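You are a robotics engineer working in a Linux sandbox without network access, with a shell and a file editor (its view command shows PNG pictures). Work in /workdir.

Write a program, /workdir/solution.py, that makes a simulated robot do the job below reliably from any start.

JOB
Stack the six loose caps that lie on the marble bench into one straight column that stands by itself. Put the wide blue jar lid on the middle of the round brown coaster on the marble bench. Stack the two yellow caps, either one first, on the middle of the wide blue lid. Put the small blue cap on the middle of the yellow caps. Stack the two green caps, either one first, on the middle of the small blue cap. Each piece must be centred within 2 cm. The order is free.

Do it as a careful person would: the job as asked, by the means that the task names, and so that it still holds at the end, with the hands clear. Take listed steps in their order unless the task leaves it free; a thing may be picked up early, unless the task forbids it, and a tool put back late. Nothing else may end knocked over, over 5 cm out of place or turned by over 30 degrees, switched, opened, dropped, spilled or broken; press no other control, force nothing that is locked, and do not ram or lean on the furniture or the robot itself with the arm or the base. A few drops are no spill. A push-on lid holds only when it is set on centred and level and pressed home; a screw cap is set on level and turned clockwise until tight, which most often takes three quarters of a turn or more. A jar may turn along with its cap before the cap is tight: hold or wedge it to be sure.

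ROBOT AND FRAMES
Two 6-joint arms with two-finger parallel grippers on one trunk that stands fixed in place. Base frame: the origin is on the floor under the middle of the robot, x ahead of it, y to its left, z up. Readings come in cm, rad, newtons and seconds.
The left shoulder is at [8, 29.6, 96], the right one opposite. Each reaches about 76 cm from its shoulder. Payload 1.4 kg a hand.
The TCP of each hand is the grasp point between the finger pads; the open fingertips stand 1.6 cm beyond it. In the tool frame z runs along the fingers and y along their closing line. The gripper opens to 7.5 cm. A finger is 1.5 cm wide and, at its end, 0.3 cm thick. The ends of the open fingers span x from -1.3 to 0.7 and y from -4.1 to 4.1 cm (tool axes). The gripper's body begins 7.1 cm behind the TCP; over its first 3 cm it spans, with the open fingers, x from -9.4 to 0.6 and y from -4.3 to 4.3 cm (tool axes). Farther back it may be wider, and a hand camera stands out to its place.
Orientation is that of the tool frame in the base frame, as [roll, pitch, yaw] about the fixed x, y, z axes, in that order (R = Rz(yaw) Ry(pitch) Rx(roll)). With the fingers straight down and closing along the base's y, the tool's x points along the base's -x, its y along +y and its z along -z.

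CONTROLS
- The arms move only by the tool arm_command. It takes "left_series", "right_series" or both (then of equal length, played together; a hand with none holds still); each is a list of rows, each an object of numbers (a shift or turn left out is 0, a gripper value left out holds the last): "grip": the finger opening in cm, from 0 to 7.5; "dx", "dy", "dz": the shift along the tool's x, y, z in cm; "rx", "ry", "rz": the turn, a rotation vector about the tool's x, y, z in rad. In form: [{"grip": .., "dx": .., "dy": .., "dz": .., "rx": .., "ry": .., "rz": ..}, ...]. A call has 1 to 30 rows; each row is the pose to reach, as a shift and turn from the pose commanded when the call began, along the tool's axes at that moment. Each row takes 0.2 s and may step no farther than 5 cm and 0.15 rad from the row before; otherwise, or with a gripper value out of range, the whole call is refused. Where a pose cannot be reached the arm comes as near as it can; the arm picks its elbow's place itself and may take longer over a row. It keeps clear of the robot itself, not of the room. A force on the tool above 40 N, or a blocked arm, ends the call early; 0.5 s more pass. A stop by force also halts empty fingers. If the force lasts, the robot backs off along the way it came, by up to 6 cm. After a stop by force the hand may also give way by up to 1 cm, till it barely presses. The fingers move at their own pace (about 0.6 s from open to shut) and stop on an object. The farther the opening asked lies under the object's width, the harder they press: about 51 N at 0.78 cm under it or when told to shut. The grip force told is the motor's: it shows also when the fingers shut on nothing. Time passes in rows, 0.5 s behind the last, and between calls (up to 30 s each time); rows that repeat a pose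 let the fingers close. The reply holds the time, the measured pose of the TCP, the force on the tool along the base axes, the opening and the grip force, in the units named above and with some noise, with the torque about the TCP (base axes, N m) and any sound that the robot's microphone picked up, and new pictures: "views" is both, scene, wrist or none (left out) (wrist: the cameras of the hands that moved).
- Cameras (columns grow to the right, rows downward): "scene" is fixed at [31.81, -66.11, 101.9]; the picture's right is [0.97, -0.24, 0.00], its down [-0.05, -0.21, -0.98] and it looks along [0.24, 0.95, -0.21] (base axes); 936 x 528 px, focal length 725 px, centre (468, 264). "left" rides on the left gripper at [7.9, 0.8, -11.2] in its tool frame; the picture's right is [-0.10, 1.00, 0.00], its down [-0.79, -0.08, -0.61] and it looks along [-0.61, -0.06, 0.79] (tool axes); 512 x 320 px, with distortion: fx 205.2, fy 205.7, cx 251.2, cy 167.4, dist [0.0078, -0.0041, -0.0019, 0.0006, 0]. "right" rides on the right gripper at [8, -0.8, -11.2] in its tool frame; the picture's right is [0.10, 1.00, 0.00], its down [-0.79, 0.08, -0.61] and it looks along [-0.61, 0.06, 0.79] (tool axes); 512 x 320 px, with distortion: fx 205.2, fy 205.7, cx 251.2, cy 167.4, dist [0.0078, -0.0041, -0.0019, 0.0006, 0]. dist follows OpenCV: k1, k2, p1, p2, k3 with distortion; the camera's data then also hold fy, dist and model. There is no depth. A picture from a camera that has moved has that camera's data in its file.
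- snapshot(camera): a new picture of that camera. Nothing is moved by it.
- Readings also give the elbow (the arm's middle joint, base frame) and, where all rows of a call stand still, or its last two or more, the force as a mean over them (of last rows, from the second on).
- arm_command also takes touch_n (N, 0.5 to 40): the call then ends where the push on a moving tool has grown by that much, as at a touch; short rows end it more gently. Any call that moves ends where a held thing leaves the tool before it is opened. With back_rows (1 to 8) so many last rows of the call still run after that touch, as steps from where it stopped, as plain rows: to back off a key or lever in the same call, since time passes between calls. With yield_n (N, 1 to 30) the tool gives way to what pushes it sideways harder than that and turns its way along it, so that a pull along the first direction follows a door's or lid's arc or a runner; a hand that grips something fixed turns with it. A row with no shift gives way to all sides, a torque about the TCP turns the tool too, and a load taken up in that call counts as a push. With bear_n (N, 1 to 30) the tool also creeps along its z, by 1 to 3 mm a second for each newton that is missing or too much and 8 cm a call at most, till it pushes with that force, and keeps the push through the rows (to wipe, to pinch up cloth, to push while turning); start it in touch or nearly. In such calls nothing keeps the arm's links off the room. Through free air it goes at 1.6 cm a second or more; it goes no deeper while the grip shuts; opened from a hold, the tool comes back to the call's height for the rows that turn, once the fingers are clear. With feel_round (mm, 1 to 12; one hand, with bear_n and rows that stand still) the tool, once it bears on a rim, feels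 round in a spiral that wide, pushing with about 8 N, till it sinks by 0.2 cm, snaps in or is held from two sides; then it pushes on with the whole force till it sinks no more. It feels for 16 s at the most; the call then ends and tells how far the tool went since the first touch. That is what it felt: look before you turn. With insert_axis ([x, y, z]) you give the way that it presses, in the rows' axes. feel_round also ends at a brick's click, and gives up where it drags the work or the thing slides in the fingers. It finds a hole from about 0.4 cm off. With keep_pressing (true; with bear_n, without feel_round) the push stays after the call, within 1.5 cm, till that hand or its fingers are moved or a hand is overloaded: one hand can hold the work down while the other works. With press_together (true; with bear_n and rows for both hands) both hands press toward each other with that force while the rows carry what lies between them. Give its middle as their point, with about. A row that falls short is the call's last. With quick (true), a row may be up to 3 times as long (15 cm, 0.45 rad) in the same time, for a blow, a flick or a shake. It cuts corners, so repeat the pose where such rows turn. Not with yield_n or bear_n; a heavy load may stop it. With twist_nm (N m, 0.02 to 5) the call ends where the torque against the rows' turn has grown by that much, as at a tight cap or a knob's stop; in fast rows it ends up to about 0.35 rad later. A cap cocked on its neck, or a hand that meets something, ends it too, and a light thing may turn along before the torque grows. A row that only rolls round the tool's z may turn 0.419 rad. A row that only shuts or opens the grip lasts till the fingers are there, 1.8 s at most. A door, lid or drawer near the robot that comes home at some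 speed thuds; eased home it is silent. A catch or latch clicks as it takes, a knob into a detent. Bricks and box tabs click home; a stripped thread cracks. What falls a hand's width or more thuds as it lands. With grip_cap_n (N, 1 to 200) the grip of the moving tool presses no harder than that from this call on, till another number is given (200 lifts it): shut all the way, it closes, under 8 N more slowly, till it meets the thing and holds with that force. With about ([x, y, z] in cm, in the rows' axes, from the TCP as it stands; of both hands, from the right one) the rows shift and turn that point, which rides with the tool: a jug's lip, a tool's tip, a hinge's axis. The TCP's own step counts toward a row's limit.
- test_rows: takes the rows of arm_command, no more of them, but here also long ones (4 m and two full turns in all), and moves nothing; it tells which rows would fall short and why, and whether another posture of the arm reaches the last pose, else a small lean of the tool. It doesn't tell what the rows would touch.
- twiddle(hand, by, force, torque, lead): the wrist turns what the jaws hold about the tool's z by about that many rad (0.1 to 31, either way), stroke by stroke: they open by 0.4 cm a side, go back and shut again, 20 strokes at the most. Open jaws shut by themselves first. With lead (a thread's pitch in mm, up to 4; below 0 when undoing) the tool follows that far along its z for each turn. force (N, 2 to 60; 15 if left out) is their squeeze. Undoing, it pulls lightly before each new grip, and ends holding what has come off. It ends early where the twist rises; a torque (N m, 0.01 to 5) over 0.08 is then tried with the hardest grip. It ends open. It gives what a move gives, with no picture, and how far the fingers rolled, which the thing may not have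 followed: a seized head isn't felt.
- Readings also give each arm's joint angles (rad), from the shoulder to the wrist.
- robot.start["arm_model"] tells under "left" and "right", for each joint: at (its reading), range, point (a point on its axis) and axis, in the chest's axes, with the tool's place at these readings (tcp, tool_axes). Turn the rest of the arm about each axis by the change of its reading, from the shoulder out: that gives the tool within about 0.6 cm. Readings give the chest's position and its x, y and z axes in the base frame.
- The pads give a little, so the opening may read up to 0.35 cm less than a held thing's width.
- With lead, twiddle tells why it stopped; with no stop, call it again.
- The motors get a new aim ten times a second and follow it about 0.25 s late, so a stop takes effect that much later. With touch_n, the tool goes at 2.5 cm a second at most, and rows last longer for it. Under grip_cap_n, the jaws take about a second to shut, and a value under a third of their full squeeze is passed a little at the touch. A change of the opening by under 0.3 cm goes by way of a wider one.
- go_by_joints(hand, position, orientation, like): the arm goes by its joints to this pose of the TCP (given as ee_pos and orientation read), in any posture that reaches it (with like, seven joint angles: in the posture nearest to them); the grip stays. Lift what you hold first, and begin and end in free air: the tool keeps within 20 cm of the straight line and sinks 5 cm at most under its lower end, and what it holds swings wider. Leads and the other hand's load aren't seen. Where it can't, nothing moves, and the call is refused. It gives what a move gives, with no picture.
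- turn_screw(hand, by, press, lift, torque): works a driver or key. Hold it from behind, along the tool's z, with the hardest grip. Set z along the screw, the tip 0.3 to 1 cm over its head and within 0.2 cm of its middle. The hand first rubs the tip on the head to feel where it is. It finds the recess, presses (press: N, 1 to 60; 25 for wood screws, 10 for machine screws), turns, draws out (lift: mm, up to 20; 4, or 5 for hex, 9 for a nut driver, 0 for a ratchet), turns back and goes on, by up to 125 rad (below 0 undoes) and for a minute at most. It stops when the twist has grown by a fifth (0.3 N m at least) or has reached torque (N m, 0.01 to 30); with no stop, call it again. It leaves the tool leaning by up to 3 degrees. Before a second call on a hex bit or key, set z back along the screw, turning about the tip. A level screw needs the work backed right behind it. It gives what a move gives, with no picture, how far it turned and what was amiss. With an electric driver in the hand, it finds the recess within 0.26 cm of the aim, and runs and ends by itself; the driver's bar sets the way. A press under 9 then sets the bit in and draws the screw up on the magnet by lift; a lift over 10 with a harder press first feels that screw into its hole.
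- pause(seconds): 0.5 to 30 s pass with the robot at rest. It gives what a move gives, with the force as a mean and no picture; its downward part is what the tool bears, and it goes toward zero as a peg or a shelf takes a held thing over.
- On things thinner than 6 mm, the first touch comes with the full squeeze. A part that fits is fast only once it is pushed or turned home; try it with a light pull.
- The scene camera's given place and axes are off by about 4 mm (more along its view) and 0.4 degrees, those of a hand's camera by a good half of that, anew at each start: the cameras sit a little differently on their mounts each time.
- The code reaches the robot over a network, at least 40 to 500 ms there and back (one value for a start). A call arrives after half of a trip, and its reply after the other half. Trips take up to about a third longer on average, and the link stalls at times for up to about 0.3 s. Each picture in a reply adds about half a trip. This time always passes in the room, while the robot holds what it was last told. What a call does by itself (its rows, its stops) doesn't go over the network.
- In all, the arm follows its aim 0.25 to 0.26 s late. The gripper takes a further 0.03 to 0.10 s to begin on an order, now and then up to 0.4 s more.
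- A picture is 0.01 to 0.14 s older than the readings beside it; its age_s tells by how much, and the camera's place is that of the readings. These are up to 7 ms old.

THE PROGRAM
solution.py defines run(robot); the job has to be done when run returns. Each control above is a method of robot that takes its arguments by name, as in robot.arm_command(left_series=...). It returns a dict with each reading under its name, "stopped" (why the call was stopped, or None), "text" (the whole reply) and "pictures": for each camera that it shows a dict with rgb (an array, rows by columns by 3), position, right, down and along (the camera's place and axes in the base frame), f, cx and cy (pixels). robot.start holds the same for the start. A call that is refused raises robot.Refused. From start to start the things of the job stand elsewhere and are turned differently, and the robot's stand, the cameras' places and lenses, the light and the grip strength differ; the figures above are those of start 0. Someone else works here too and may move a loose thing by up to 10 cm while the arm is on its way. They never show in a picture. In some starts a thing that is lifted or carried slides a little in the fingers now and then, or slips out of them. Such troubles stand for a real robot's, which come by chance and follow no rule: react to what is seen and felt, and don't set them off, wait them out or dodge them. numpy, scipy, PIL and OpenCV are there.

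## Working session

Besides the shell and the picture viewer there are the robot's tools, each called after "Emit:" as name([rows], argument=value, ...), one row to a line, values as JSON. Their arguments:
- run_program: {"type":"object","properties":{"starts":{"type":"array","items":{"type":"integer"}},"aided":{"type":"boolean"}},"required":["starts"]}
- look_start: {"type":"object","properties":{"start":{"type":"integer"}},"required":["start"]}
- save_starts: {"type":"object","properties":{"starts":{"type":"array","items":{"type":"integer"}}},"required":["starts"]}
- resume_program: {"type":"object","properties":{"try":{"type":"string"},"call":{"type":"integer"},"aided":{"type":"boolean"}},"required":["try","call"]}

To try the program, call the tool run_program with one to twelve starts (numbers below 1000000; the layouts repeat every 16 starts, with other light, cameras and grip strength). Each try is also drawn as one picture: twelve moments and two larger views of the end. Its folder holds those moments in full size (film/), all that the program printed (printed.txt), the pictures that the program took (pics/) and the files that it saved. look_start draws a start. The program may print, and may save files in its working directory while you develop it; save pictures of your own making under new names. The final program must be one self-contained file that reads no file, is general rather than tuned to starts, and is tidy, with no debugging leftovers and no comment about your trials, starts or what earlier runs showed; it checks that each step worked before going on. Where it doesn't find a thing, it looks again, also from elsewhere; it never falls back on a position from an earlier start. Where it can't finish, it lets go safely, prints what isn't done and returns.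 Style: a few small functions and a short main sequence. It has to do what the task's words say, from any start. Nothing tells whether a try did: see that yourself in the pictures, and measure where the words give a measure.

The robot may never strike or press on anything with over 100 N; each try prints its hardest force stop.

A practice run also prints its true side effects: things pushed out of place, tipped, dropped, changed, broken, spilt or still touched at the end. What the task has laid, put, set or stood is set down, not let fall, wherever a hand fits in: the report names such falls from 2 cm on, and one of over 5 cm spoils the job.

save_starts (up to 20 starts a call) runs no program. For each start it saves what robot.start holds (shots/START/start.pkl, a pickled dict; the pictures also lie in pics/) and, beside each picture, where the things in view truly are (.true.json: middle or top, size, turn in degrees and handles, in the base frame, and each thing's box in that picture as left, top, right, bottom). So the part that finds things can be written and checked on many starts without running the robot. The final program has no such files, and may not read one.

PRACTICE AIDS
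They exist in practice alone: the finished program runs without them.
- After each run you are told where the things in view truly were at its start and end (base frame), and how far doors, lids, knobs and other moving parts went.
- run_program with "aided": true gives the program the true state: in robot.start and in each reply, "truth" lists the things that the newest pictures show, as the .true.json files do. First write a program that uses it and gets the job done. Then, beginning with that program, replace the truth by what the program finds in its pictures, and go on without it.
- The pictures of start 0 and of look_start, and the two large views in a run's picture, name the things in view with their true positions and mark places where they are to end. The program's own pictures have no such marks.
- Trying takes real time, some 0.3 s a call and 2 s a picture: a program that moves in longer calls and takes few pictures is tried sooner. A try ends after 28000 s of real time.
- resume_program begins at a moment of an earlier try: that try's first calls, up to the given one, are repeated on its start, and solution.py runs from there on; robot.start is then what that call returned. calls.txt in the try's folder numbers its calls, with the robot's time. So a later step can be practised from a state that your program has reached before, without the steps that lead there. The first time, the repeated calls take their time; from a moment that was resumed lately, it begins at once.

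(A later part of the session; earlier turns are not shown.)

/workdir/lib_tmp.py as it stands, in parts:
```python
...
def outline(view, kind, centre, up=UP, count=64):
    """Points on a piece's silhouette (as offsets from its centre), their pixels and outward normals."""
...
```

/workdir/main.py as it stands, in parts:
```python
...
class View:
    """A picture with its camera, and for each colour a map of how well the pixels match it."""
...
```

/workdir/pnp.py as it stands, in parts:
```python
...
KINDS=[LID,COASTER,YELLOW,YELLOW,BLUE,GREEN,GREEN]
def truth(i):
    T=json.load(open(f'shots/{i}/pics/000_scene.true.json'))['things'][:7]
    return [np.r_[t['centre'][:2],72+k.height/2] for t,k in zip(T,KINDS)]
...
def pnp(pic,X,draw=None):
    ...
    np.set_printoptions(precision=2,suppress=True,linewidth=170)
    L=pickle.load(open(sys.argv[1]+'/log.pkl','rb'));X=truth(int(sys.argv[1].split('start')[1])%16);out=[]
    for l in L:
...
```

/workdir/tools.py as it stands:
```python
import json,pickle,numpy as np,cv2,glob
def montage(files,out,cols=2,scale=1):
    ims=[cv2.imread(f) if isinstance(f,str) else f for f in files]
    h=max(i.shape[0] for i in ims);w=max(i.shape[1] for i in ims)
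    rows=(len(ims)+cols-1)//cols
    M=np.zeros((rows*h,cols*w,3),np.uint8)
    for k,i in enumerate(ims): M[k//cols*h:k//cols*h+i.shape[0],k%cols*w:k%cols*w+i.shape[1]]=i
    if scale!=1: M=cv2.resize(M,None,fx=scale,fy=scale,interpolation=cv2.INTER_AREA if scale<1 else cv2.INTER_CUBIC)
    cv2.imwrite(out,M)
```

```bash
        self.name, self.state, self.slot = name, state, slot
        self.mount, self.reading, self.looked_from = np.eye(4), np.eye(4), None
        self.load = None

    def pose(self, errors=None):
        spin, shift, lever = (self.state[self.slot] if errors is None else errors).reshape(3, 3)
        axes = self.reading[:3, :3]
        return frame(axes @ turn(spin), self.reading[:3, 3] + shift + (axes - DOWNWARD) @ lever)

    def read(self, reply):
        self.reading = camera_pose(reply["pictures"][self.name])

    def occluders(self):
        return []


Load = namedtuple("Load", "thing centre up")  # a held piece, in tool axes


class Arm(Eye):
    """One arm: its kinematics, and straight moves that make up for the friction in its joints."""

    def __init__(self, name, state, slot, robot):
        super().__init__(name, state, slot)
        self.robot, model = robot, robot.start["arm_model"][name]
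        chest = frame(np.transpose(robot.start["chest axes"]), robot.start["chest position"])
        self.used = np.flatnonzero(np.linalg.norm(model["axis"], axis=1) > 0.5)
        self.axes = unit(np.array(model["axis"])[self.used] @ chest[:3, :3].T)
        self.pivots = apply(chest, np.array(model["point"])[self.used])
        self.zero, self.limits = np.array(model["at"])[self.used], np.array(model["range"])[self.used]
        self.tool = frame(Rotation.from_matrix(chest[:3, :3] @ np.transpose(model["tool_axes"])).as_matrix(), apply(chest, np.array(model["tcp"])))
        self.read(robot.start)
        self.aim, self.parked = self.joints, False
        self.mount = np.linalg.inv(self.reading) @ camera_pose(robot.start["pictures"][name])

    def read(self, reply):
        self.joints = np.array(reply[f"{self.name}_joint angles"])[self.used]
        self.width = reply[f"{self.name}_grip_width"]
        self.reading = self.forward(self.joints)[0]

    def occluders(self):
        return [apply(self.pose(), part) for part in fingers(self.width) + [PALM]]

    def bulk(self):
        """Points, in tool axes, on the parts of the hand other than the fingers."""
        return np.vstack([PALM, WRIST, CAMERA_BOOM, apply(self.mount, CAMERA_BODY)])

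    def heading(self, point):
        return np.arctan2(*(point - self.pivots[0])[1::-1])

    def forward(self, joints):
        """The tool's pose as it would be read at these joint angles, and its Jacobian."""
        pose, lines = np.eye(4), []
        for axis, pivot, angle in zip(self.axes, self.pivots, joints - self.zero):
            lines.append((pose[:3, :3] @ axis, apply(pose, pivot)))
            rotation = turn(axis * angle)
            pose = pose @ frame(rotation, pivot - rotation @ pivot)
        pose = pose @ self.tool
        axes, pivots = np.transpose(lines, (1, 0, 2))
        return pose, np.vstack([np.cross(axes, pose[:3, 3] - pivots).T, axes.T])

    def inverse(self, reading, joints, least_elbow=0.33):
        """Joint angles near the given ones for this reading, with the elbow still bent, and whether they get there."""
        low, high = self.limits[:, 0] + 0.03, self.limits[:, 1] - 0.03
        low[2] = least_elbow
        for _ in range(15):
            now, jacobian = self.forward(joints)
            error = gap(now, reading)
            if np.abs(error * [1, 1, 1, 30, 30, 30]).max() < 0.003:
                return joints, True
            step = np.linalg.lstsq(jacobian, error, rcond=None)[0]
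            joints = np.clip(joints + step / max(1, np.abs(step).max() / 0.5), low, high)
        return joints, False

    def reading_for(self, pose):
        spin, shift, lever = self.state[self.slot].reshape(3, 3)
        axes = pose[:3, :3] @ turn(-spin)
        return frame(axes, pose[:3, 3] - shift - (axes - DOWNWARD) @ lever)

    def reaches(self, pose):
        return self.inverse(self.reading_for(pose), self.zero, least_elbow=0.55)[1]

    def send(self, rows, **options):
        reply = self.robot.arm_command(**{f"{self.name}_series": rows}, **options)
        self.read(reply)
        if reply["stopped"]:
            self.aim = self.joints
            raise Mishap(f"the {self.name} arm stopped: {reply['stopped']}")

    def move(self, pose, stride=2.5):
        """Go straight to a true pose. Each joint is aimed beyond its path by its play, in the way it turns."""
        start, aimed = self.reading, self.forward(self.aim)[0]
        way = gap(start, self.reading_for(pose))
        count = int(np.clip(1.6 * max(np.linalg.norm(way[:3]) / stride, np.linalg.norm(way[3:]) / 0.1) + 2, 3, 30))
        joints, lead, rows = self.joints, self.aim - self.joints, []
        low, high = np.minimum(-JOINT_PLAY, lead), np.maximum(JOINT_PLAY, lead)
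        for share in np.sin(np.arange(1, count + 1) * np.pi / 2 / count) ** 2:
            ahead = self.inverse(frame(turn(share * way[3:]) @ start[:3, :3], start[:3, 3] + share * way[:3]), joints)[0]
            joints, lead = ahead, np.clip(lead + 20 * (ahead - joints), low, high)
            row = gap(aimed, self.forward(joints + lead)[0]).reshape(2, 3) @ aimed[:3, :3]
            rows.append(dict(zip(("dx", "dy", "dz", "rx", "ry", "rz"), row.ravel().tolist())))
        self.aim, self.parked = joints + lead, False
        self.send(rows)

    def miss(self, pose):
        return gap(self.pose(), pose)[:3]

    def settle(self, pose, within=0.15, tries=4):
        """Creep to a true pose, and try again while the readings show that it was missed."""
        for _ in range(tries):
            self.move(pose, stride=0.7)
            if np.abs(self.miss(pose)).max() < within:
                break

    def grip(self, width):
        self.send([{"grip": float(width)}] * 2, grip_cap_n=GRIP_FORCE)

    def fix_aim(self):
        """Command the present pose outright, in free air, so that the aim is known again."""
        like = np.zeros(7)
        like[self.used] = self.aim = self.joints
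        orientation = Rotation.from_matrix(self.reading[:3, :3]).as_euler("xyz")
        self.read(self.robot.go_by_joints(hand=self.name, position=self.reading[:3, 3].tolist(), orientation=orientation.tolist(), like=like.tolist()))


# What is where

class Thing:
    def __init__(self, kind, state, slot):
        self.kind, self.state, self.slot = kind, state, slot
        self.known = False  # it has a place on the map
        self.seen = None  # in the last picture: found, missed, or (None) hidden

    @property
    def centre(self):
        return self.state[self.slot].copy()

    @property
    def top(self):
        return self.centre[2] + self.kind.height / 2

    def body(self):
        return self.centre + cylinder(self.kind)


class World:
    """The map of the things and the errors of the three cameras, kept in one Kalman filter."""

    def __init__(self, robot):
        self.robot, self.state = robot, np.zeros(27 + 3 * len(COLUMN))
        self.scene = Eye("scene", self.state, np.arange(9))
        self.arms = [Arm(name, self.state, np.arange(9) + start, robot) for name, start in (("left", 9), ("right", 18))]
        self.things = [Thing(kind, self.state, np.arange(3) + 27 + 3 * i) for i, kind in enumerate(COLUMN)]
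        self.cov = np.diag(np.repeat([0.007, 0.5, 0] + [0.05, 0.6, 1.5] * 2 + [1] * len(COLUMN), 3) ** 2)
        self.column = self.things[:1]
        self.ground = []  # places where things have lain, and so on the bench

    def standing(self):
        return [thing for thing in self.things if thing.known]

    def put(self, thing, centre, across, vertical):
        self.state[thing.slot], thing.known = centre, True
        self.cov[thing.slot, :] = self.cov[:, thing.slot] = 0
        self.cov[thing.slot, thing.slot] = np.square([across, across, vertical])

    def expect(self, eye, thing):
        """The thing's centre in the camera's axes, and how that changes with the state."""
        def measure(values):
            return local(eye.pose(values[:9]) @ eye.mount, values[9:])
        slots = np.r_[eye.slot, thing.slot]
        values, slope = self.state[slots], np.zeros((3, len(self.state)))
        expected = measure(values)
        slope[:, slots] = np.transpose([(measure(values + 1e-4 * e) - expected) / 1e-4 for e in np.eye(12)])
        return expected, slope

    def update(self, eye, view, thing, found):
        """Take a fit into the filter unless it contradicts it."""
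        measured, axes = local(view.pose, found.centre), view.pose[:3, :3]
        pixel = measured[2] / view.focal[0]
        noise = np.linalg.inv(axes.T @ found.information @ axes + 1e-3 * np.eye(3)) + (0.4 * pixel + 0.02) ** 2 * np.eye(3)
        noise += np.outer(measured, measured) * (0.012 + 0.3 * pixel / thing.kind.radius) ** 2
        expected, slope = self.expect(eye, thing)
        total, surprise = slope @ self.cov @ slope.T + noise, measured - expected
        if surprise @ np.linalg.solve(total, surprise) > 25:
            return False
        gain = self.cov @ slope.T @ np.linalg.inv(total)
        self.state += gain @ surprise
        self.cov -= gain @ total @ gain.T
        view.pose = eye.pose() @ eye.mount
        return True

    def hidden(self, eye, view, thing, centre):
        """Mask of what the hand and the other things cover or could be mistaken for."""
        distance = np.linalg.norm(local(view.pose, centre))
        others = [t.body() for t in self.standing() if t is not thing and t.seen is not False
                  and (t.kind.colour == thing.kind.colour or np.linalg.norm(local(view.pose, t.centre)) < distance)]
        loads = [apply(arm.pose(), arm.load.centre + cylinder(arm.load.thing.kind, arm.load.up)) for arm in self.arms if arm.load]
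        return view.cover(others + loads + eye.occluders(), 2)

    def track(self, eye, view, thing):
        """Look for a thing where the map has it: True if there, False if not, None if it can't be seen from here."""
        expected, slope = self.expect(eye, thing)
        if expected[2] < thing.kind.radius + 3 or (abs(expected[:2] / expected[2]) * view.focal > view.middle).any():
            return None
        doubt = np.sqrt(np.diag(slope @ self.cov @ slope.T)[:2].max()) * view.focal[0] / expected[2]
        found = find(view, thing.kind, thing.centre, 1 + expected[2] / 40, self.hidden(eye, view, thing, thing.centre), int(np.clip(3 * doubt, 4, 40)))
        if found.visible < 0.3:
            return None
        return found.agreeing > 0.5 and self.update(eye, view, thing, found)

    def resting_place(self, view, kind, pixel):
        """Where a piece seen at this pixel would lie: on the lid, on the coaster or on the bench; and the doubt in its height."""
        origin, ray = view.pose[:3, 3], view.ray(pixel)
        for base in self.column[1::-1] + [None]:
            centre = origin + ray * ((base.top if base else BENCH) + kind.height / 2 - origin[2]) / min(ray[2], -1e-3)
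            if base is None:
                return centre, 0.02
            if base.known and base.kind.radius > kind.radius and apart(centre, base.centre) < base.kind.radius:
                return centre, 0.5

    def search(self, eye, view, thing):
        """Look for a thing all over the bench, among the patches of its colour that nothing else accounts for."""
        kind, hits = thing.kind, []
        taken = view.cover([t.body() for t in self.standing() if t.kind.colour == kind.colour and t.seen is not False], 3)
        patches = (cv2.GaussianBlur(view.match[kind.colour], (0, 0), 1) > 0.5) & (taken == 0)
        _, _, stats, middles = cv2.connectedComponentsWithStats(patches.astype(np.uint8))
        for area, pixel in zip(stats[1:, 4], middles[1:]):
            centre, vertical = self.resting_place(view, kind, pixel)
            if area < 20 or view.ray(pixel)[2] > -0.2 or not (25 < centre[0] < 90 and abs(centre[1]) < 50):
                continue
            whole = view.cover([centre + cylinder(kind)]).sum()
            if 0.3 * whole < area < 2.3 * whole:
                hidden = self.hidden(eye, view, thing, centre)
                found = find(view, kind, centre, (3, 3, 0.15 + vertical), hidden, int(0.5 * np.sqrt(whole)))
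                if found.visible > 0.5 and found.agreeing > 0.6:
                    hits.append((found.agreeing * found.visible, centre[2], vertical, found))
        if not hits:
            return False
        _, height, vertical, found = max(hits, key=lambda hit: hit[0])
        before = thing.centre
        self.put(thing, np.r_[found.centre[:2], height], 4, vertical)
        self.update(eye, view, thing, found)
        if thing is self.column[0]:
            for rider in self.column[1:]:
                self.put(rider, rider.centre + thing.centre - before, 0.7, 0.05)
                rider.seen = self.track(eye, view, rider)
        elif thing in self.column:
            del self.column[self.column.index(thing):]
        return True

    def follow_load(self, arm, view):
        """Measure how the held piece sits between the fingers now."""
        thing, centre, up = arm.load
        pose = arm.pose()
        hidden = view.cover([t.body() for t in self.standing() if t.kind.colour == thing.kind.colour], 1)
        found = find(view, thing.kind, apply(pose, centre), 0.5, hidden, 12, pose[:3, :3] @ up)
        if found.agreeing < 0.4:
            raise Mishap(f"the {thing.kind.name} does not sit right between the fingers")
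        arm.load = Load(thing, local(pose, found.centre), up)

    def take_in(self, eye, reply):
        eye.read(reply)
        if eye.looked_from is not None and eye is not self.scene:
            way = gap(eye.looked_from, eye.reading)
            far = np.linalg.norm(way[:3]) + 25 * np.linalg.norm(way[3:])
            self.cov[eye.slot, eye.slot] += np.repeat([0.001 + 0.00015 * far, 0.04 + 0.004 * far, 0], 3) ** 2
        eye.looked_from = eye.reading
        view = View(reply["pictures"][eye.name])
        view.pose = eye.pose() @ eye.mount
        if eye.load:
            self.follow_load(eye, view)
        held = [arm.load.thing for arm in self.arms if arm.load]
        things = sorted((t for t in self.things if t not in held), key=lambda t: (t.kind.colour != "blue", -t.kind.radius))
        for thing in things:
            thing.seen = None
        for thing in things:
            thing.seen = thing.known and self.track(eye, view, thing)
        for thing in things:
            if thing.seen is False:
                thing.seen = self.search(eye, view, thing)

    def look(self, *eyes):
        """Take a picture with each of these cameras; gives the things that one of them found."""
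        seen = set()
        for eye in eyes:
            self.take_in(eye, self.robot.snapshot(camera=eye.name))
            seen |= {thing for thing in self.standing() if thing.seen}
        return seen


# Planning

def bottom(thing):
    return thing.top - thing.kind.height


def opening(kind):
    return min(OPEN, 2 * kind.radius + 2.4)


def grasp_pose(kind, centre, axes):
    """The tool's pose that takes a piece at this place by its sides, with the fingertips clear of what it lies on."""
    return frame(axes, centre - np.r_[(axes @ PAD)[:2], (axes @ TIP)[2] + kind.height / 2 - kind.bare])


def clearance(points, things):
    """Least distance from the points to the bench or the things, each taken as solid down to the bench."""
    gaps = [np.maximum(points[:, 2] - t.top, np.hypot(*(points - t.centre)[:, :2].T) - t.kind.radius).min() for t in things]
    return min(gaps + [points[:, 2].min() - BENCH])


def travel_height(world, arm, axes):
    """The height of the tool at which the hand and its load pass over everything."""
    points = [arm.bulk(), *fingers(OPEN)] + ([arm.load.centre + cylinder(arm.load.thing.kind, arm.load.up)] if arm.load else [])
    return max([BENCH + LID.height] + [t.top for t in world.standing()]) + 2.0 - (np.vstack(points) @ axes[2]).min()


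def stance(world, arm, thing, centre, tilt):
    """Tool axes with this tilt in which the arm can hold the thing at this place without touching another, or None."""
    others = [t for t in world.standing() if t is not thing]
    for swing in np.radians([0, 12, -12, 25, -25, 40, -40, 55, -55]):
        axes = leaning(arm.heading(centre) + swing, tilt)
        pose = grasp_pose(thing.kind, centre, axes)
        if (clearance(apply(pose, arm.bulk()), others) > 0.9
                and clearance(apply(pose, np.vstack(fingers(opening(thing.kind)))), others) > 0.15):
            rise = max(3, travel_height(world, arm, axes) - pose[2, 3])
            return axes if arm.reaches(pose) and arm.reaches(shifted(pose, rise * UP)) else None
    return None


Plan = namedtuple("Plan", "arm taking setting")


def plan_move(world, thing, source, target):
    """The arm and the least tilt with which a piece can be taken from one place and set down at another."""
    for tilt in np.radians(np.arange(22, 65, 3)):
        for arm in sorted(world.arms, key=lambda arm: (arm.parked, apart(arm.pivots[0], target))):
            setting = stance(world, arm, thing, target, tilt)
            for less in np.radians([0, 3, 6, 9]) if setting is not None else []:
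                taking = stance(world, arm, thing, source, tilt - less)
                if taking is not None:
                    return Plan(arm, taking, setting)
    return None


def free_spots(world, thing):
    """Places on the bench with room around them, nearest to the thing first."""
    ground = cv2.convexHull(np.float32(world.ground)[:, :2].copy())
    (x0, y0), (x1, y1) = ground.min((0, 1)), ground.max((0, 1))
    spots = [np.array([x, y, BENCH + thing.kind.height / 2]) for x in np.arange(x0, x1, 3) for y in np.arange(y0, y1, 3)
             if cv2.pointPolygonTest(ground, (float(x), float(y)), False) >= 0]
    spots = [s for s in spots if all(apart(s, t.centre) > t.kind.radius + thing.kind.radius + 3.5 for t in world.standing())]
    return sorted(spots, key=lambda s: apart(s, thing.centre))


def column_place(world, kind):
    """Where the centre of the next piece belongs."""
    below = world.column[1:] or world.column
    return np.r_[np.mean([t.centre[:2] for t in below], 0), world.column[-1].top + kind.height / 2]


# Motions

def travel(world, arm, pose):
    """Rise above everything, cross over, and come down to the pose."""
    for other in world.arms:
        if other is not arm and not other.parked:
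            park(world, other)
    cross(world, arm, pose)


def cross(world, arm, pose):
    now = arm.pose()
    height = max(travel_height(world, arm, now[:3, :3]), travel_height(world, arm, pose[:3, :3]))
    if now[2, 3] < height - 0.5:
        arm.move(shifted(now, (height - now[2, 3]) * UP), stride=1.5)
    arm.move(shifted(pose, max(0, height - pose[2, 3]) * UP))
    if pose[2, 3] < height - 0.5:
        arm.move(pose, stride=1.5)


def park(world, arm):
    place = arm.pivots[0] * [1, 1.2, 0] + [27, 0, 101]
    cross(world, arm, frame(leaning(arm.heading(place), 0.35), place))
    arm.fix_aim()
    arm.parked = True


def overlook(world, arm, point, height, tilt):
    """Bring the hand's camera to where it looks down on the bench around a point."""
    heading = arm.heading(point)
    reach = np.clip(apart(point, arm.pivots[0]) - 13, 30, 50)
    place = arm.pivots[0] * [1, 1, 0] + [reach * np.cos(heading), reach * np.sin(heading), BENCH + height]
    travel(world, arm, frame(leaning(heading, tilt), place))


def calibrate(world, arm):
    """Find the camera's true mount from the fingertips, and the arm's errors from two looks at the bench."""
    known = [t.centre for t in world.standing()]
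    replies, fits = [], []
    for height, tilt in ((19, 0.3), (14, 0.75)):
        overlook(world, arm, np.mean(known, 0) if known else np.array([55.0, 0, 0]), height, tilt)
        replies.append(world.robot.snapshot(camera=arm.name))
    for reply in replies + [world.robot.start]:
        view = View(reply["pictures"][arm.name])
        view.pose = arm.mount
        outline = partial(fingertips, reply[f"{arm.name}_grip_width"])
        fits.append(fit(view, "dark", outline, np.zeros(3), 1.0, view.cover([])))
    best = max(fits, key=lambda found: found.agreeing)
    if best.agreeing > 0.6:
        arm.mount = shifted(arm.mount, -best.centre)
    for reply in replies:
        world.take_in(arm, reply)


def close_in(world, arm, thing, goal, heights):
    """Come down over the goal in stages, looking at the thing and correcting the hand at each."""
    for height in heights:
        for _ in range(4):
            before = goal()
            arm.settle(shifted(before, height * UP), within=0.2, tries=2)
            if thing not in world.look(arm) or apart(before[:3, 3], goal()[:3, 3]) > 1.5:
                raise Mishap(f"the {thing.kind.name} is not where it was")
            miss = arm.miss(shifted(goal(), height * UP))
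            if np.hypot(*miss[:2]) < 0.2 + 0.05 * height and abs(miss[2]) < 0.13 + 0.2 * height:
                break
        else:
            if np.abs(miss).max() > 0.4:
                raise Mishap(f"the hand does not line up with the {thing.kind.name}")


def confirm(world, arm, thing):
    """Make sure that nothing was moved while the arm was on its way."""
    before = {t: t.centre for t in world.standing()}
    if thing not in world.look(arm, world.scene):
        raise Mishap(f"the {thing.kind.name} is not where it was")
    for other, place in before.items():
        if apart(other.centre, place) > 2:
            raise Mishap(f"the {other.kind.name} has been moved")


def pick_up(world, arm, thing, axes):
    kind = thing.kind

    def goal():
        return grasp_pose(kind, thing.centre, axes)
    travel(world, arm, shifted(goal(), max(4, travel_height(world, arm, axes) - goal()[2, 3]) * UP))
    arm.grip(opening(kind))
    confirm(world, arm, thing)
    close_in(world, arm, thing, goal, (kind.height - kind.bare + 0.8, 0))
    pose = arm.pose()
    arm.grip(0)
    if abs(arm.width - 2 * kind.radius + 0.1) > 0.45:
        raise Mishap(f"the fingers closed to {arm.width} cm and not on the {kind.name}")
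    arm.load, thing.known = Load(thing, local(pose, thing.centre) * [1, 0, 1], unit(pose[2, :3] * [1, 0, 1])), False
    arm.move(shifted(pose, 2.5 * UP), stride=0.8)
    world.look(arm)


def set_down(world, arm, axes, place, landmark):
    """Set the held piece down with its centre at place(), which is measured against the landmark."""
    thing = arm.load.thing

    def goal():
        slant = np.hypot(*(axes @ arm.load.up)[:2])
        return frame(axes, place() + slant * thing.kind.radius * 0.7 * UP - axes @ arm.load.centre)
    travel(world, arm, shifted(goal(), max(3, travel_height(world, arm, axes) - goal()[2, 3]) * UP))
    if landmark:
        confirm(world, arm, landmark)
        close_in(world, arm, landmark, goal, (1.5, 0.5))
    else:
        arm.settle(shifted(goal(), 1.5 * UP))
        world.look(arm)
    for _ in range(3):
        arm.move(shifted(goal(), -0.05 * UP), stride=0.3)
        if arm.miss(goal())[2] > -0.12:
            break
    world.put(thing, np.r_[apply(arm.pose(), arm.load.centre)[:2], place()[2]], 0.5, 0.05)
    arm.load = None
    arm.grip(opening(thing.kind))
    arm.move(shifted(arm.pose(), 2.0 * UP), stride=0.8)
    arm.move(shifted(arm.pose(), 2.0 * UP - 4 * unit(axes[:, 2] * [1, 1, 0])), stride=1.5)


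def recover(world):
    """After a mishap: lift the hands clear, with a piece still held set down first, and look afresh."""
    for arm in world.arms:
        if not arm.parked:
            arm.load = None
            arm.grip(OPEN)
            park(world, arm)
    world.look(world.scene)


def check_column(world, arm):
    """Keep as the column those pieces that are seen to stand centred on one another."""
    seen = world.look(arm, world.scene)
    for level, (below, piece) in enumerate(zip(world.column, world.column[1:]), 1):
        if piece not in seen or apart(piece.centre, below.centre) > min(1.2, 0.45 * below.kind.radius):
            del world.column[level:]
            raise Mishap(f"the {piece.kind.name} does not stand centred on the {below.kind.name}")


def add_piece(world, kind):
    """Bring a piece of this kind onto the column, or to where the other arm can take it there."""
    loose = sorted((t for t in world.standing() if t.kind is kind and t not in world.column), key=lambda t: -t.top)
    if not loose or not world.column[0].known:
        raise Mishap(f"no {kind.name} is in sight")
    place = partial(column_place, world, kind)
    for thing in loose:
        plan = plan_move(world, thing, thing.centre, place())
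        if plan:
            pick_up(world, plan.arm, thing, plan.taking)
            set_down(world, plan.arm, plan.setting, place, world.column[-1])
            world.column.append(thing)
            return check_column(world, plan.arm)
    thing = loose[0]
    for spot in free_spots(world, thing)[:12]:
        plan = plan_move(world, thing, spot, place()) and plan_move(world, thing, thing.centre, spot)
        if plan:
            pick_up(world, plan.arm, thing, plan.taking)
            set_down(world, plan.arm, plan.setting, spot.copy, None)
            return world.look(plan.arm, world.scene)
    raise Mishap(f"the {kind.name} is out of reach")


def run(robot):
    world = World(robot)
    world.take_in(world.scene, robot.start)
    for arm in world.arms:
        park(world, arm)
    for arm in world.arms:
        calibrate(world, arm)
    world.ground = [t.centre for t in world.standing()]
    for _ in range(12):
        try:
            add_piece(world, COLUMN[len(world.column)])
        except Mishap as mishap:
            print(f"{mishap}; looking again")
            recover(world)
        if len(world.column) == len(COLUMN):
            break
    for arm in world.arms:
        if not arm.parked:
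            park(world, arm)
    print("Done." if len(world.column) == len(COLUMN) else "Not done.")
E
cat > dev.py <<'E'

# ---- development harness ----
import pickle, time, traceback
np.set_printoptions(precision=2, suppress=True, linewidth=200)
_run = run
DEV = dict(log=[], n=0, out=[], truth=None, t=0)
def say(*a): DEV['out'].append(' '.join(str(x) for x in a))
class Logger:
    def __init__(s, robot): s.r = robot; s.start = robot.start; s.Refused = robot.Refused
    def __getattr__(s, name):
        f = getattr(s.r, name)
        def call(**k):
            r = f(**k); DEV['n'] += 1; DEV['log'].append((name, k, r)); DEV['t'] = r.get('time_s')
            if r.get('truth') and r.get('pictures'): DEV['truth'] = r['truth']
            if r.get('stopped') or 'sound' in r.get('text', ''): say('  !!', DEV['n'], name, r.get('stopped'), [l for l in r['text'].split('\n') if 'sound' in l])
            return r
        return call
def _wrap(cls, name, before=None, after=None):
    f = getattr(cls, name) if cls else globals()[name]
    def g(*a, **k):
        if before: before(*a, **k)
        try: r = f(*a, **k)
        except Mishap as m:
            if name == 'add_piece': say('MISHAP', DEV['n'], m)
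            raise
        if after: after(r, *a, **k)
        return r
    setattr(cls, name, g) if cls else globals().__setitem__(name, g)
def _short(t): return {'coaster': 'C', 'wide blue lid': 'L', 'yellow cap': 'Y', 'small blue cap': 'B', 'green cap': 'G'}[t.kind.name]
def _after_look(r, w, eye, reply):
    s = ''.join(_short(t) if t.seen else '.' if t.seen is None else _short(t).lower() for t in w.things)
    ld = '' if not eye.load else f'load {eye.load.centre} pitch {np.degrees(np.arctan2(eye.load.up[0], -eye.load.up[2])):.0f} w {eye.width}'
    tr = ''
    if eye.load and reply.get('truth'):
        c = apply(eye.pose(), eye.load.centre); T = min((t for t in reply['truth'] if t['name'] == 'lid'), key=lambda t: np.linalg.norm(c - t['centre']))
        tr = f"est-true {c - T['centre']} tilt {T['tilt']}"
    say(f"  look#{DEV['n']} {eye.name} {s} at {eye.pose()[:3, 3] if eye.name != 'scene' else ''} {ld} {tr}")
_wrap(World, 'take_in', after=_after_look)
_wrap(Arm, 'move', after=lambda r, a, pose, stride=2.5: stride < .75 and say(f"    mv#{DEV['n']} miss {a.miss(pose) * 10} mm"))
_wrap(Arm, 'grip', after=lambda r, a, w: say(f"    grip#{DEV['n']} {w:.1f} -> {a.width}"))
def _tilt(A): return f'tilt {np.degrees(np.arccos(-A[2, 2])):.0f}'
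_wrap(None, 'pick_up', before=lambda w, a, t, A: say(f"PICK #{DEV['n']} t={DEV['t']} {t.kind.name} {t.centre} {a.name} {_tilt(A)}"))
_wrap(None, 'set_down', before=lambda w, a, A, p, *l: say(f"SET #{DEV['n']} {p()} {_tilt(A)}"), after=lambda r, w, *a: say('  map', ' '.join(f'{_short(t)}{t.centre}' for t in w.standing())))
_wrap(None, 'add_piece')
_wrap(None, 'calibrate', after=lambda r, w, a: say('CAL', a.name, np.degrees(w.state[a.slot][:3]), w.state[a.slot][3:], 'mount', a.mount[:3, 3], ' '.join(f'{_short(t)}{t.centre}' for t in w.standing())))
def run(robot):
    try: _run(Logger(robot))
    except Exception: say(traceback.format_exc()); print(traceback.format_exc())
    finally:
        open('trace.txt', 'w').write('\n'.join(DEV['out']) + '\n')
        if not getattr(robot, 'replay', 0): pickle.dump((robot.start, DEV['log']), open('log.pkl', 'wb'))
E
cat > t7.py <<'E'
import pickle,types,json,sys,time
from main import *
np.set_printoptions(precision=2,suppress=True,linewidth=200)
for i in map(int,sys.argv[1:]):
    s=pickle.load(open(f'shots/{i}/start.pkl','rb'));w=World(types.SimpleNamespace(start=s));T=[t['centre'] for t in json.load(open(f'shots/{i}/pics/000_scene.true.json'))['things'][:7]]
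    o=[]
    for eye in [w.scene]+w.arms:
        w.take_in(eye,s);o.append(''.join('X' if t.seen else '.' if t.seen is None else '-' for t in w.things)+' %.2f'%max(min(apart(t.centre,np.array(c)) for c in T) for t in w.standing()))
    t0=time.time();P=[]
    w.ground=[t.centre for t in w.standing()];z=72.6
    for t in w.things[1:]:
        p=plan_move(w,t,t.centre,np.r_[w.things[0].centre[:2],z+t.kind.height/2]);z+=t.kind.height
        P.append(p and (p.arm.name[0],round(np.degrees(np.arccos(-p.taking[2,2]))),round(np.degrees(np.arccos(-p.setting[2,2])))));t.known=False
    print(i,o,P,round(time.time()-t0,1))
E
python3 t7.py $(seq 0 15)
```

```text
0 ['XXXXXXX 0.73', '.XXXXXX 0.48', '.X.XXXX 0.45'] [None, ('l', 52, 58), ('l', 52, 58), None, ('l', 52, 58), ('l', 52, 58)] 0.6
1 ['XXXXXXX 1.38', 'XX-XX.X 0.70', '.X..XXX 0.39'] [('l', 49, 49), ('l', 49, 49), ('l', 49, 49), None, ('l', 49, 49), ('l', 49, 49)] 0.5
2 ['XXXXXXX 0.38', 'XX.XXXX 0.29', '.XXXXXX 0.18'] [('l', 40, 40), ('l', 40, 40), ('l', 40, 40), ('l', 46, 46), ('l', 40, 40), ('l', 40, 40)] 0.3
3 ['XXXXXXX 0.53', 'XXXXX.. 0.44', 'XXXXXXX 0.49'] [('r', 34, 34), ('l', 37, 37), ('r', 31, 31), ('r', 31, 31), ('r', 34, 34), ('r', 34, 34)] 0.3
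4 ['XXXXXXX 0.88', '.X.XXXX 0.54', '.X.XXXX 0.73'] [('l', 43, 43), ('l', 43, 43), ('l', 43, 43), ('l', 49, 49), ('l', 43, 43), ('l', 43, 43)] 0.4
5 ['XXX-XXX 0.67', 'XX.XXXX 0.54', 'XX-XXXX 0.29'] [('r', 43, 43), ('l', 49, 49), ('r', 43, 43), ('r', 43, 43), ('r', 43, 43), ('r', 43, 43)] 0.4
6 ['XXXXXXX 0.57', '.XXXXXX 0.32', 'XXX.XXX 0.32'] [('r', 49, 49), ('r', 49, 49), ('l', 52, 58), ('r', 49, 49), ('r', 52, 52), ('r', 52, 52)] 0.6
7 ['XXXXXXX 1.00', 'XX-XX.. 0.46', 'X-XXXXX 0.56'] [('r', 46, 46), ('r', 46, 46), ('r', 46, 46), ('r', 46, 46), ('r', 46, 46), ('r', 46, 46)] 0.4
8 ['XXXXXXX 0.33', 'XXXXXXX 0.25', 'X-XXXXX 0.22'] [('l', 22, 22), ('l', 22, 22), ('r', 22, 22), ('r', 22, 22), ('r', 22, 22), ('r', 22, 22)] 0.1
9 ['XXXXXXX 1.00', '.XXXXXX 0.42', '.-XXXXX 0.54'] [('r', 34, 34), ('l', 34, 34), ('r', 34, 34), ('r', 37, 37), ('l', 34, 34), ('l', 34, 34)] 0.3
10 ['XXXXXXX 0.60', 'XXXXXXX 0.47', 'XXXXXXX 0.48'] [('r', 28, 28), ('l', 40, 40), ('r', 28, 28), ('r', 31, 31), ('r', 31, 31), ('r', 31, 31)] 0.3
11 ['XXXX-XX 0.41', 'XXXXXXX 1.09', 'X-XXXXX 0.81'] [('r', 22, 22), ('l', 25, 25), ('r', 22, 22), ('r', 22, 22), ('r', 22, 22), ('r', 22, 22)] 0.1
12 ['XXXXXXX 0.63', 'XX-X... 0.73', '.X-XX.X 0.14'] [('l', 52, 52), ('l', 52, 52), ('l', 52, 52), ('l', 52, 52), ('l', 52, 55), ('l', 52, 55)] 0.5
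13 ['XXXX-XX 0.54', '.XX.-XX 0.34', 'XX..XXX 0.41'] [('l', 31, 31), ('l', 31, 31), ('l', 34, 34), ('r', 37, 37), ('l', 34, 34), ('l', 34, 34)] 0.2
14 ['XXXX-XX 1.08', 'XX.XXXX 0.25', 'XX..XXX 0.19'] [('r', 49, 49), None, ('r', 49, 49), ('r', 49, 49), ('r', 49, 49), ('r', 49, 49)] 0.5
15 ['XXXX-XX 1.05', 'XXX-XXX 0.24', 'X-XXXXX 0.20'] [('l', 22, 22), ('r', 22, 22), ('l', 22, 22), ('r', 22, 22), ('r', 22, 22), ('r', 22, 22)] 0.1
```

```bash
cd /workdir; cat > dbg.py <<'E'
import pickle,types,json,sys,time
from main import *
from tools import montage
def maps(v):
    m=v.match;return np.uint8(np.clip(m['blue'][...,None]*[255,80,0]+m['green'][...,None]*[0,255,0]+m['yellow'][...,None]*[0,255,255]+m['cork'][...,None]*[0,0,255],0,255))
if __name__=='__main__':
  t=[]
  for i,c in ((11,'scene'),(14,'scene'),(5,'scene'),(7,'right'),(8,'right'),(13,'left')):
    s=pickle.load(open(f'shots/{i}/start.pkl','rb'));v=View(s['pictures'][c]);sl=np.s_[208:,220:732] if c=='scene' else np.s_[:,:]
    t+=[np.uint8(v.rgb[...,::-1])[sl],maps(v)[sl]]
  montage(t,'v/a.png',4,.8)
E
python3 dbg.py
```

```text
(no output)
```

View /workdir/v/a.png

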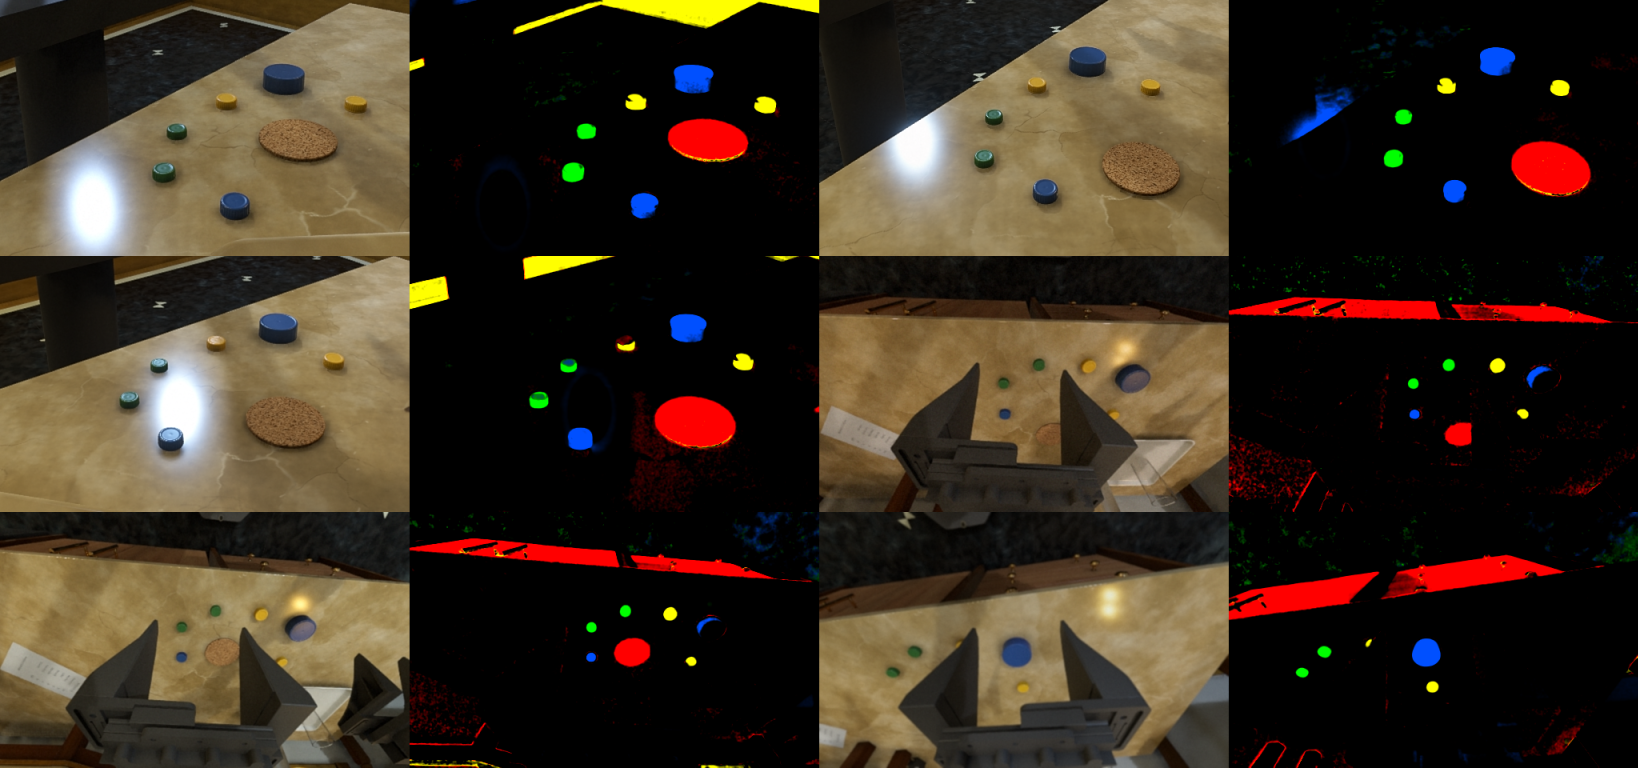

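```bash
cd /workdir; cat > stats2.py <<'E'
from pnp import *
import glob
P=np.zeros((700,900,3),np.uint8)
def plot(v,m,c,n=250):
    i=np.argwhere(m);i=i[np.random.permutation(len(i))[:n]];a=v.red[tuple(i.T)];b=v.blue[tuple(i.T)]
    P[np.clip(100-a*600,0,699).astype(int),np.clip(100+b*600,0,899).astype(int)]=c
def do(pic,X):
    o=pnp(pic,X)
    if not o: return
    v=o[0];fm=np.zeros(v.red.shape,np.uint8)
    if v.red.shape[0]==320:
        cv2.fillConvexPoly(fm,np.array([[196,160],[186,225],[135,220]]),1);cv2.fillConvexPoly(fm,np.array([[313,160],[320,225],[355,215]]),1);plot(v,(fm>0)&(v.light<-.4),(150,150,150))
    for k in (0,4):
        m=np.zeros_like(fm);cv2.fillConvexPoly(m,outline(v,KINDS[k],X[k])[1].round().astype(np.int32),1);m=cv2.erode(m,np.ones((5,5)))
        if (m&cv2.dilate(fm,np.ones((45,45)))).sum()==0: plot(v,m>0,(255,100,0) if fm.any() else (0,200,255))
for i in range(16):
    s=pickle.load(open(f'shots/{i}/start.pkl','rb'))
    for c in s['pictures']: do(s['pictures'][c],truth(i))
for r in glob.glob('runs/00[23]_*'):
    for l in pickle.load(open(r+'/log.pkl','rb')):
        for p in l['r'].get('pictures',{}).values(): do(p,truth(int(r.split('start')[1])))
for k in np.arange(0,1.3,.1):
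    cv2.putText(P,'%.1f'%k,(int(100+k*600),690),0,.5,(255,255,255));cv2.putText(P,'%.1f'%-k,(5,int(100+k*600)),0,.5,(255,255,255))
cv2.imwrite('v/a.png',P)
E
python3 stats2.py
```

```text
(no output)
```

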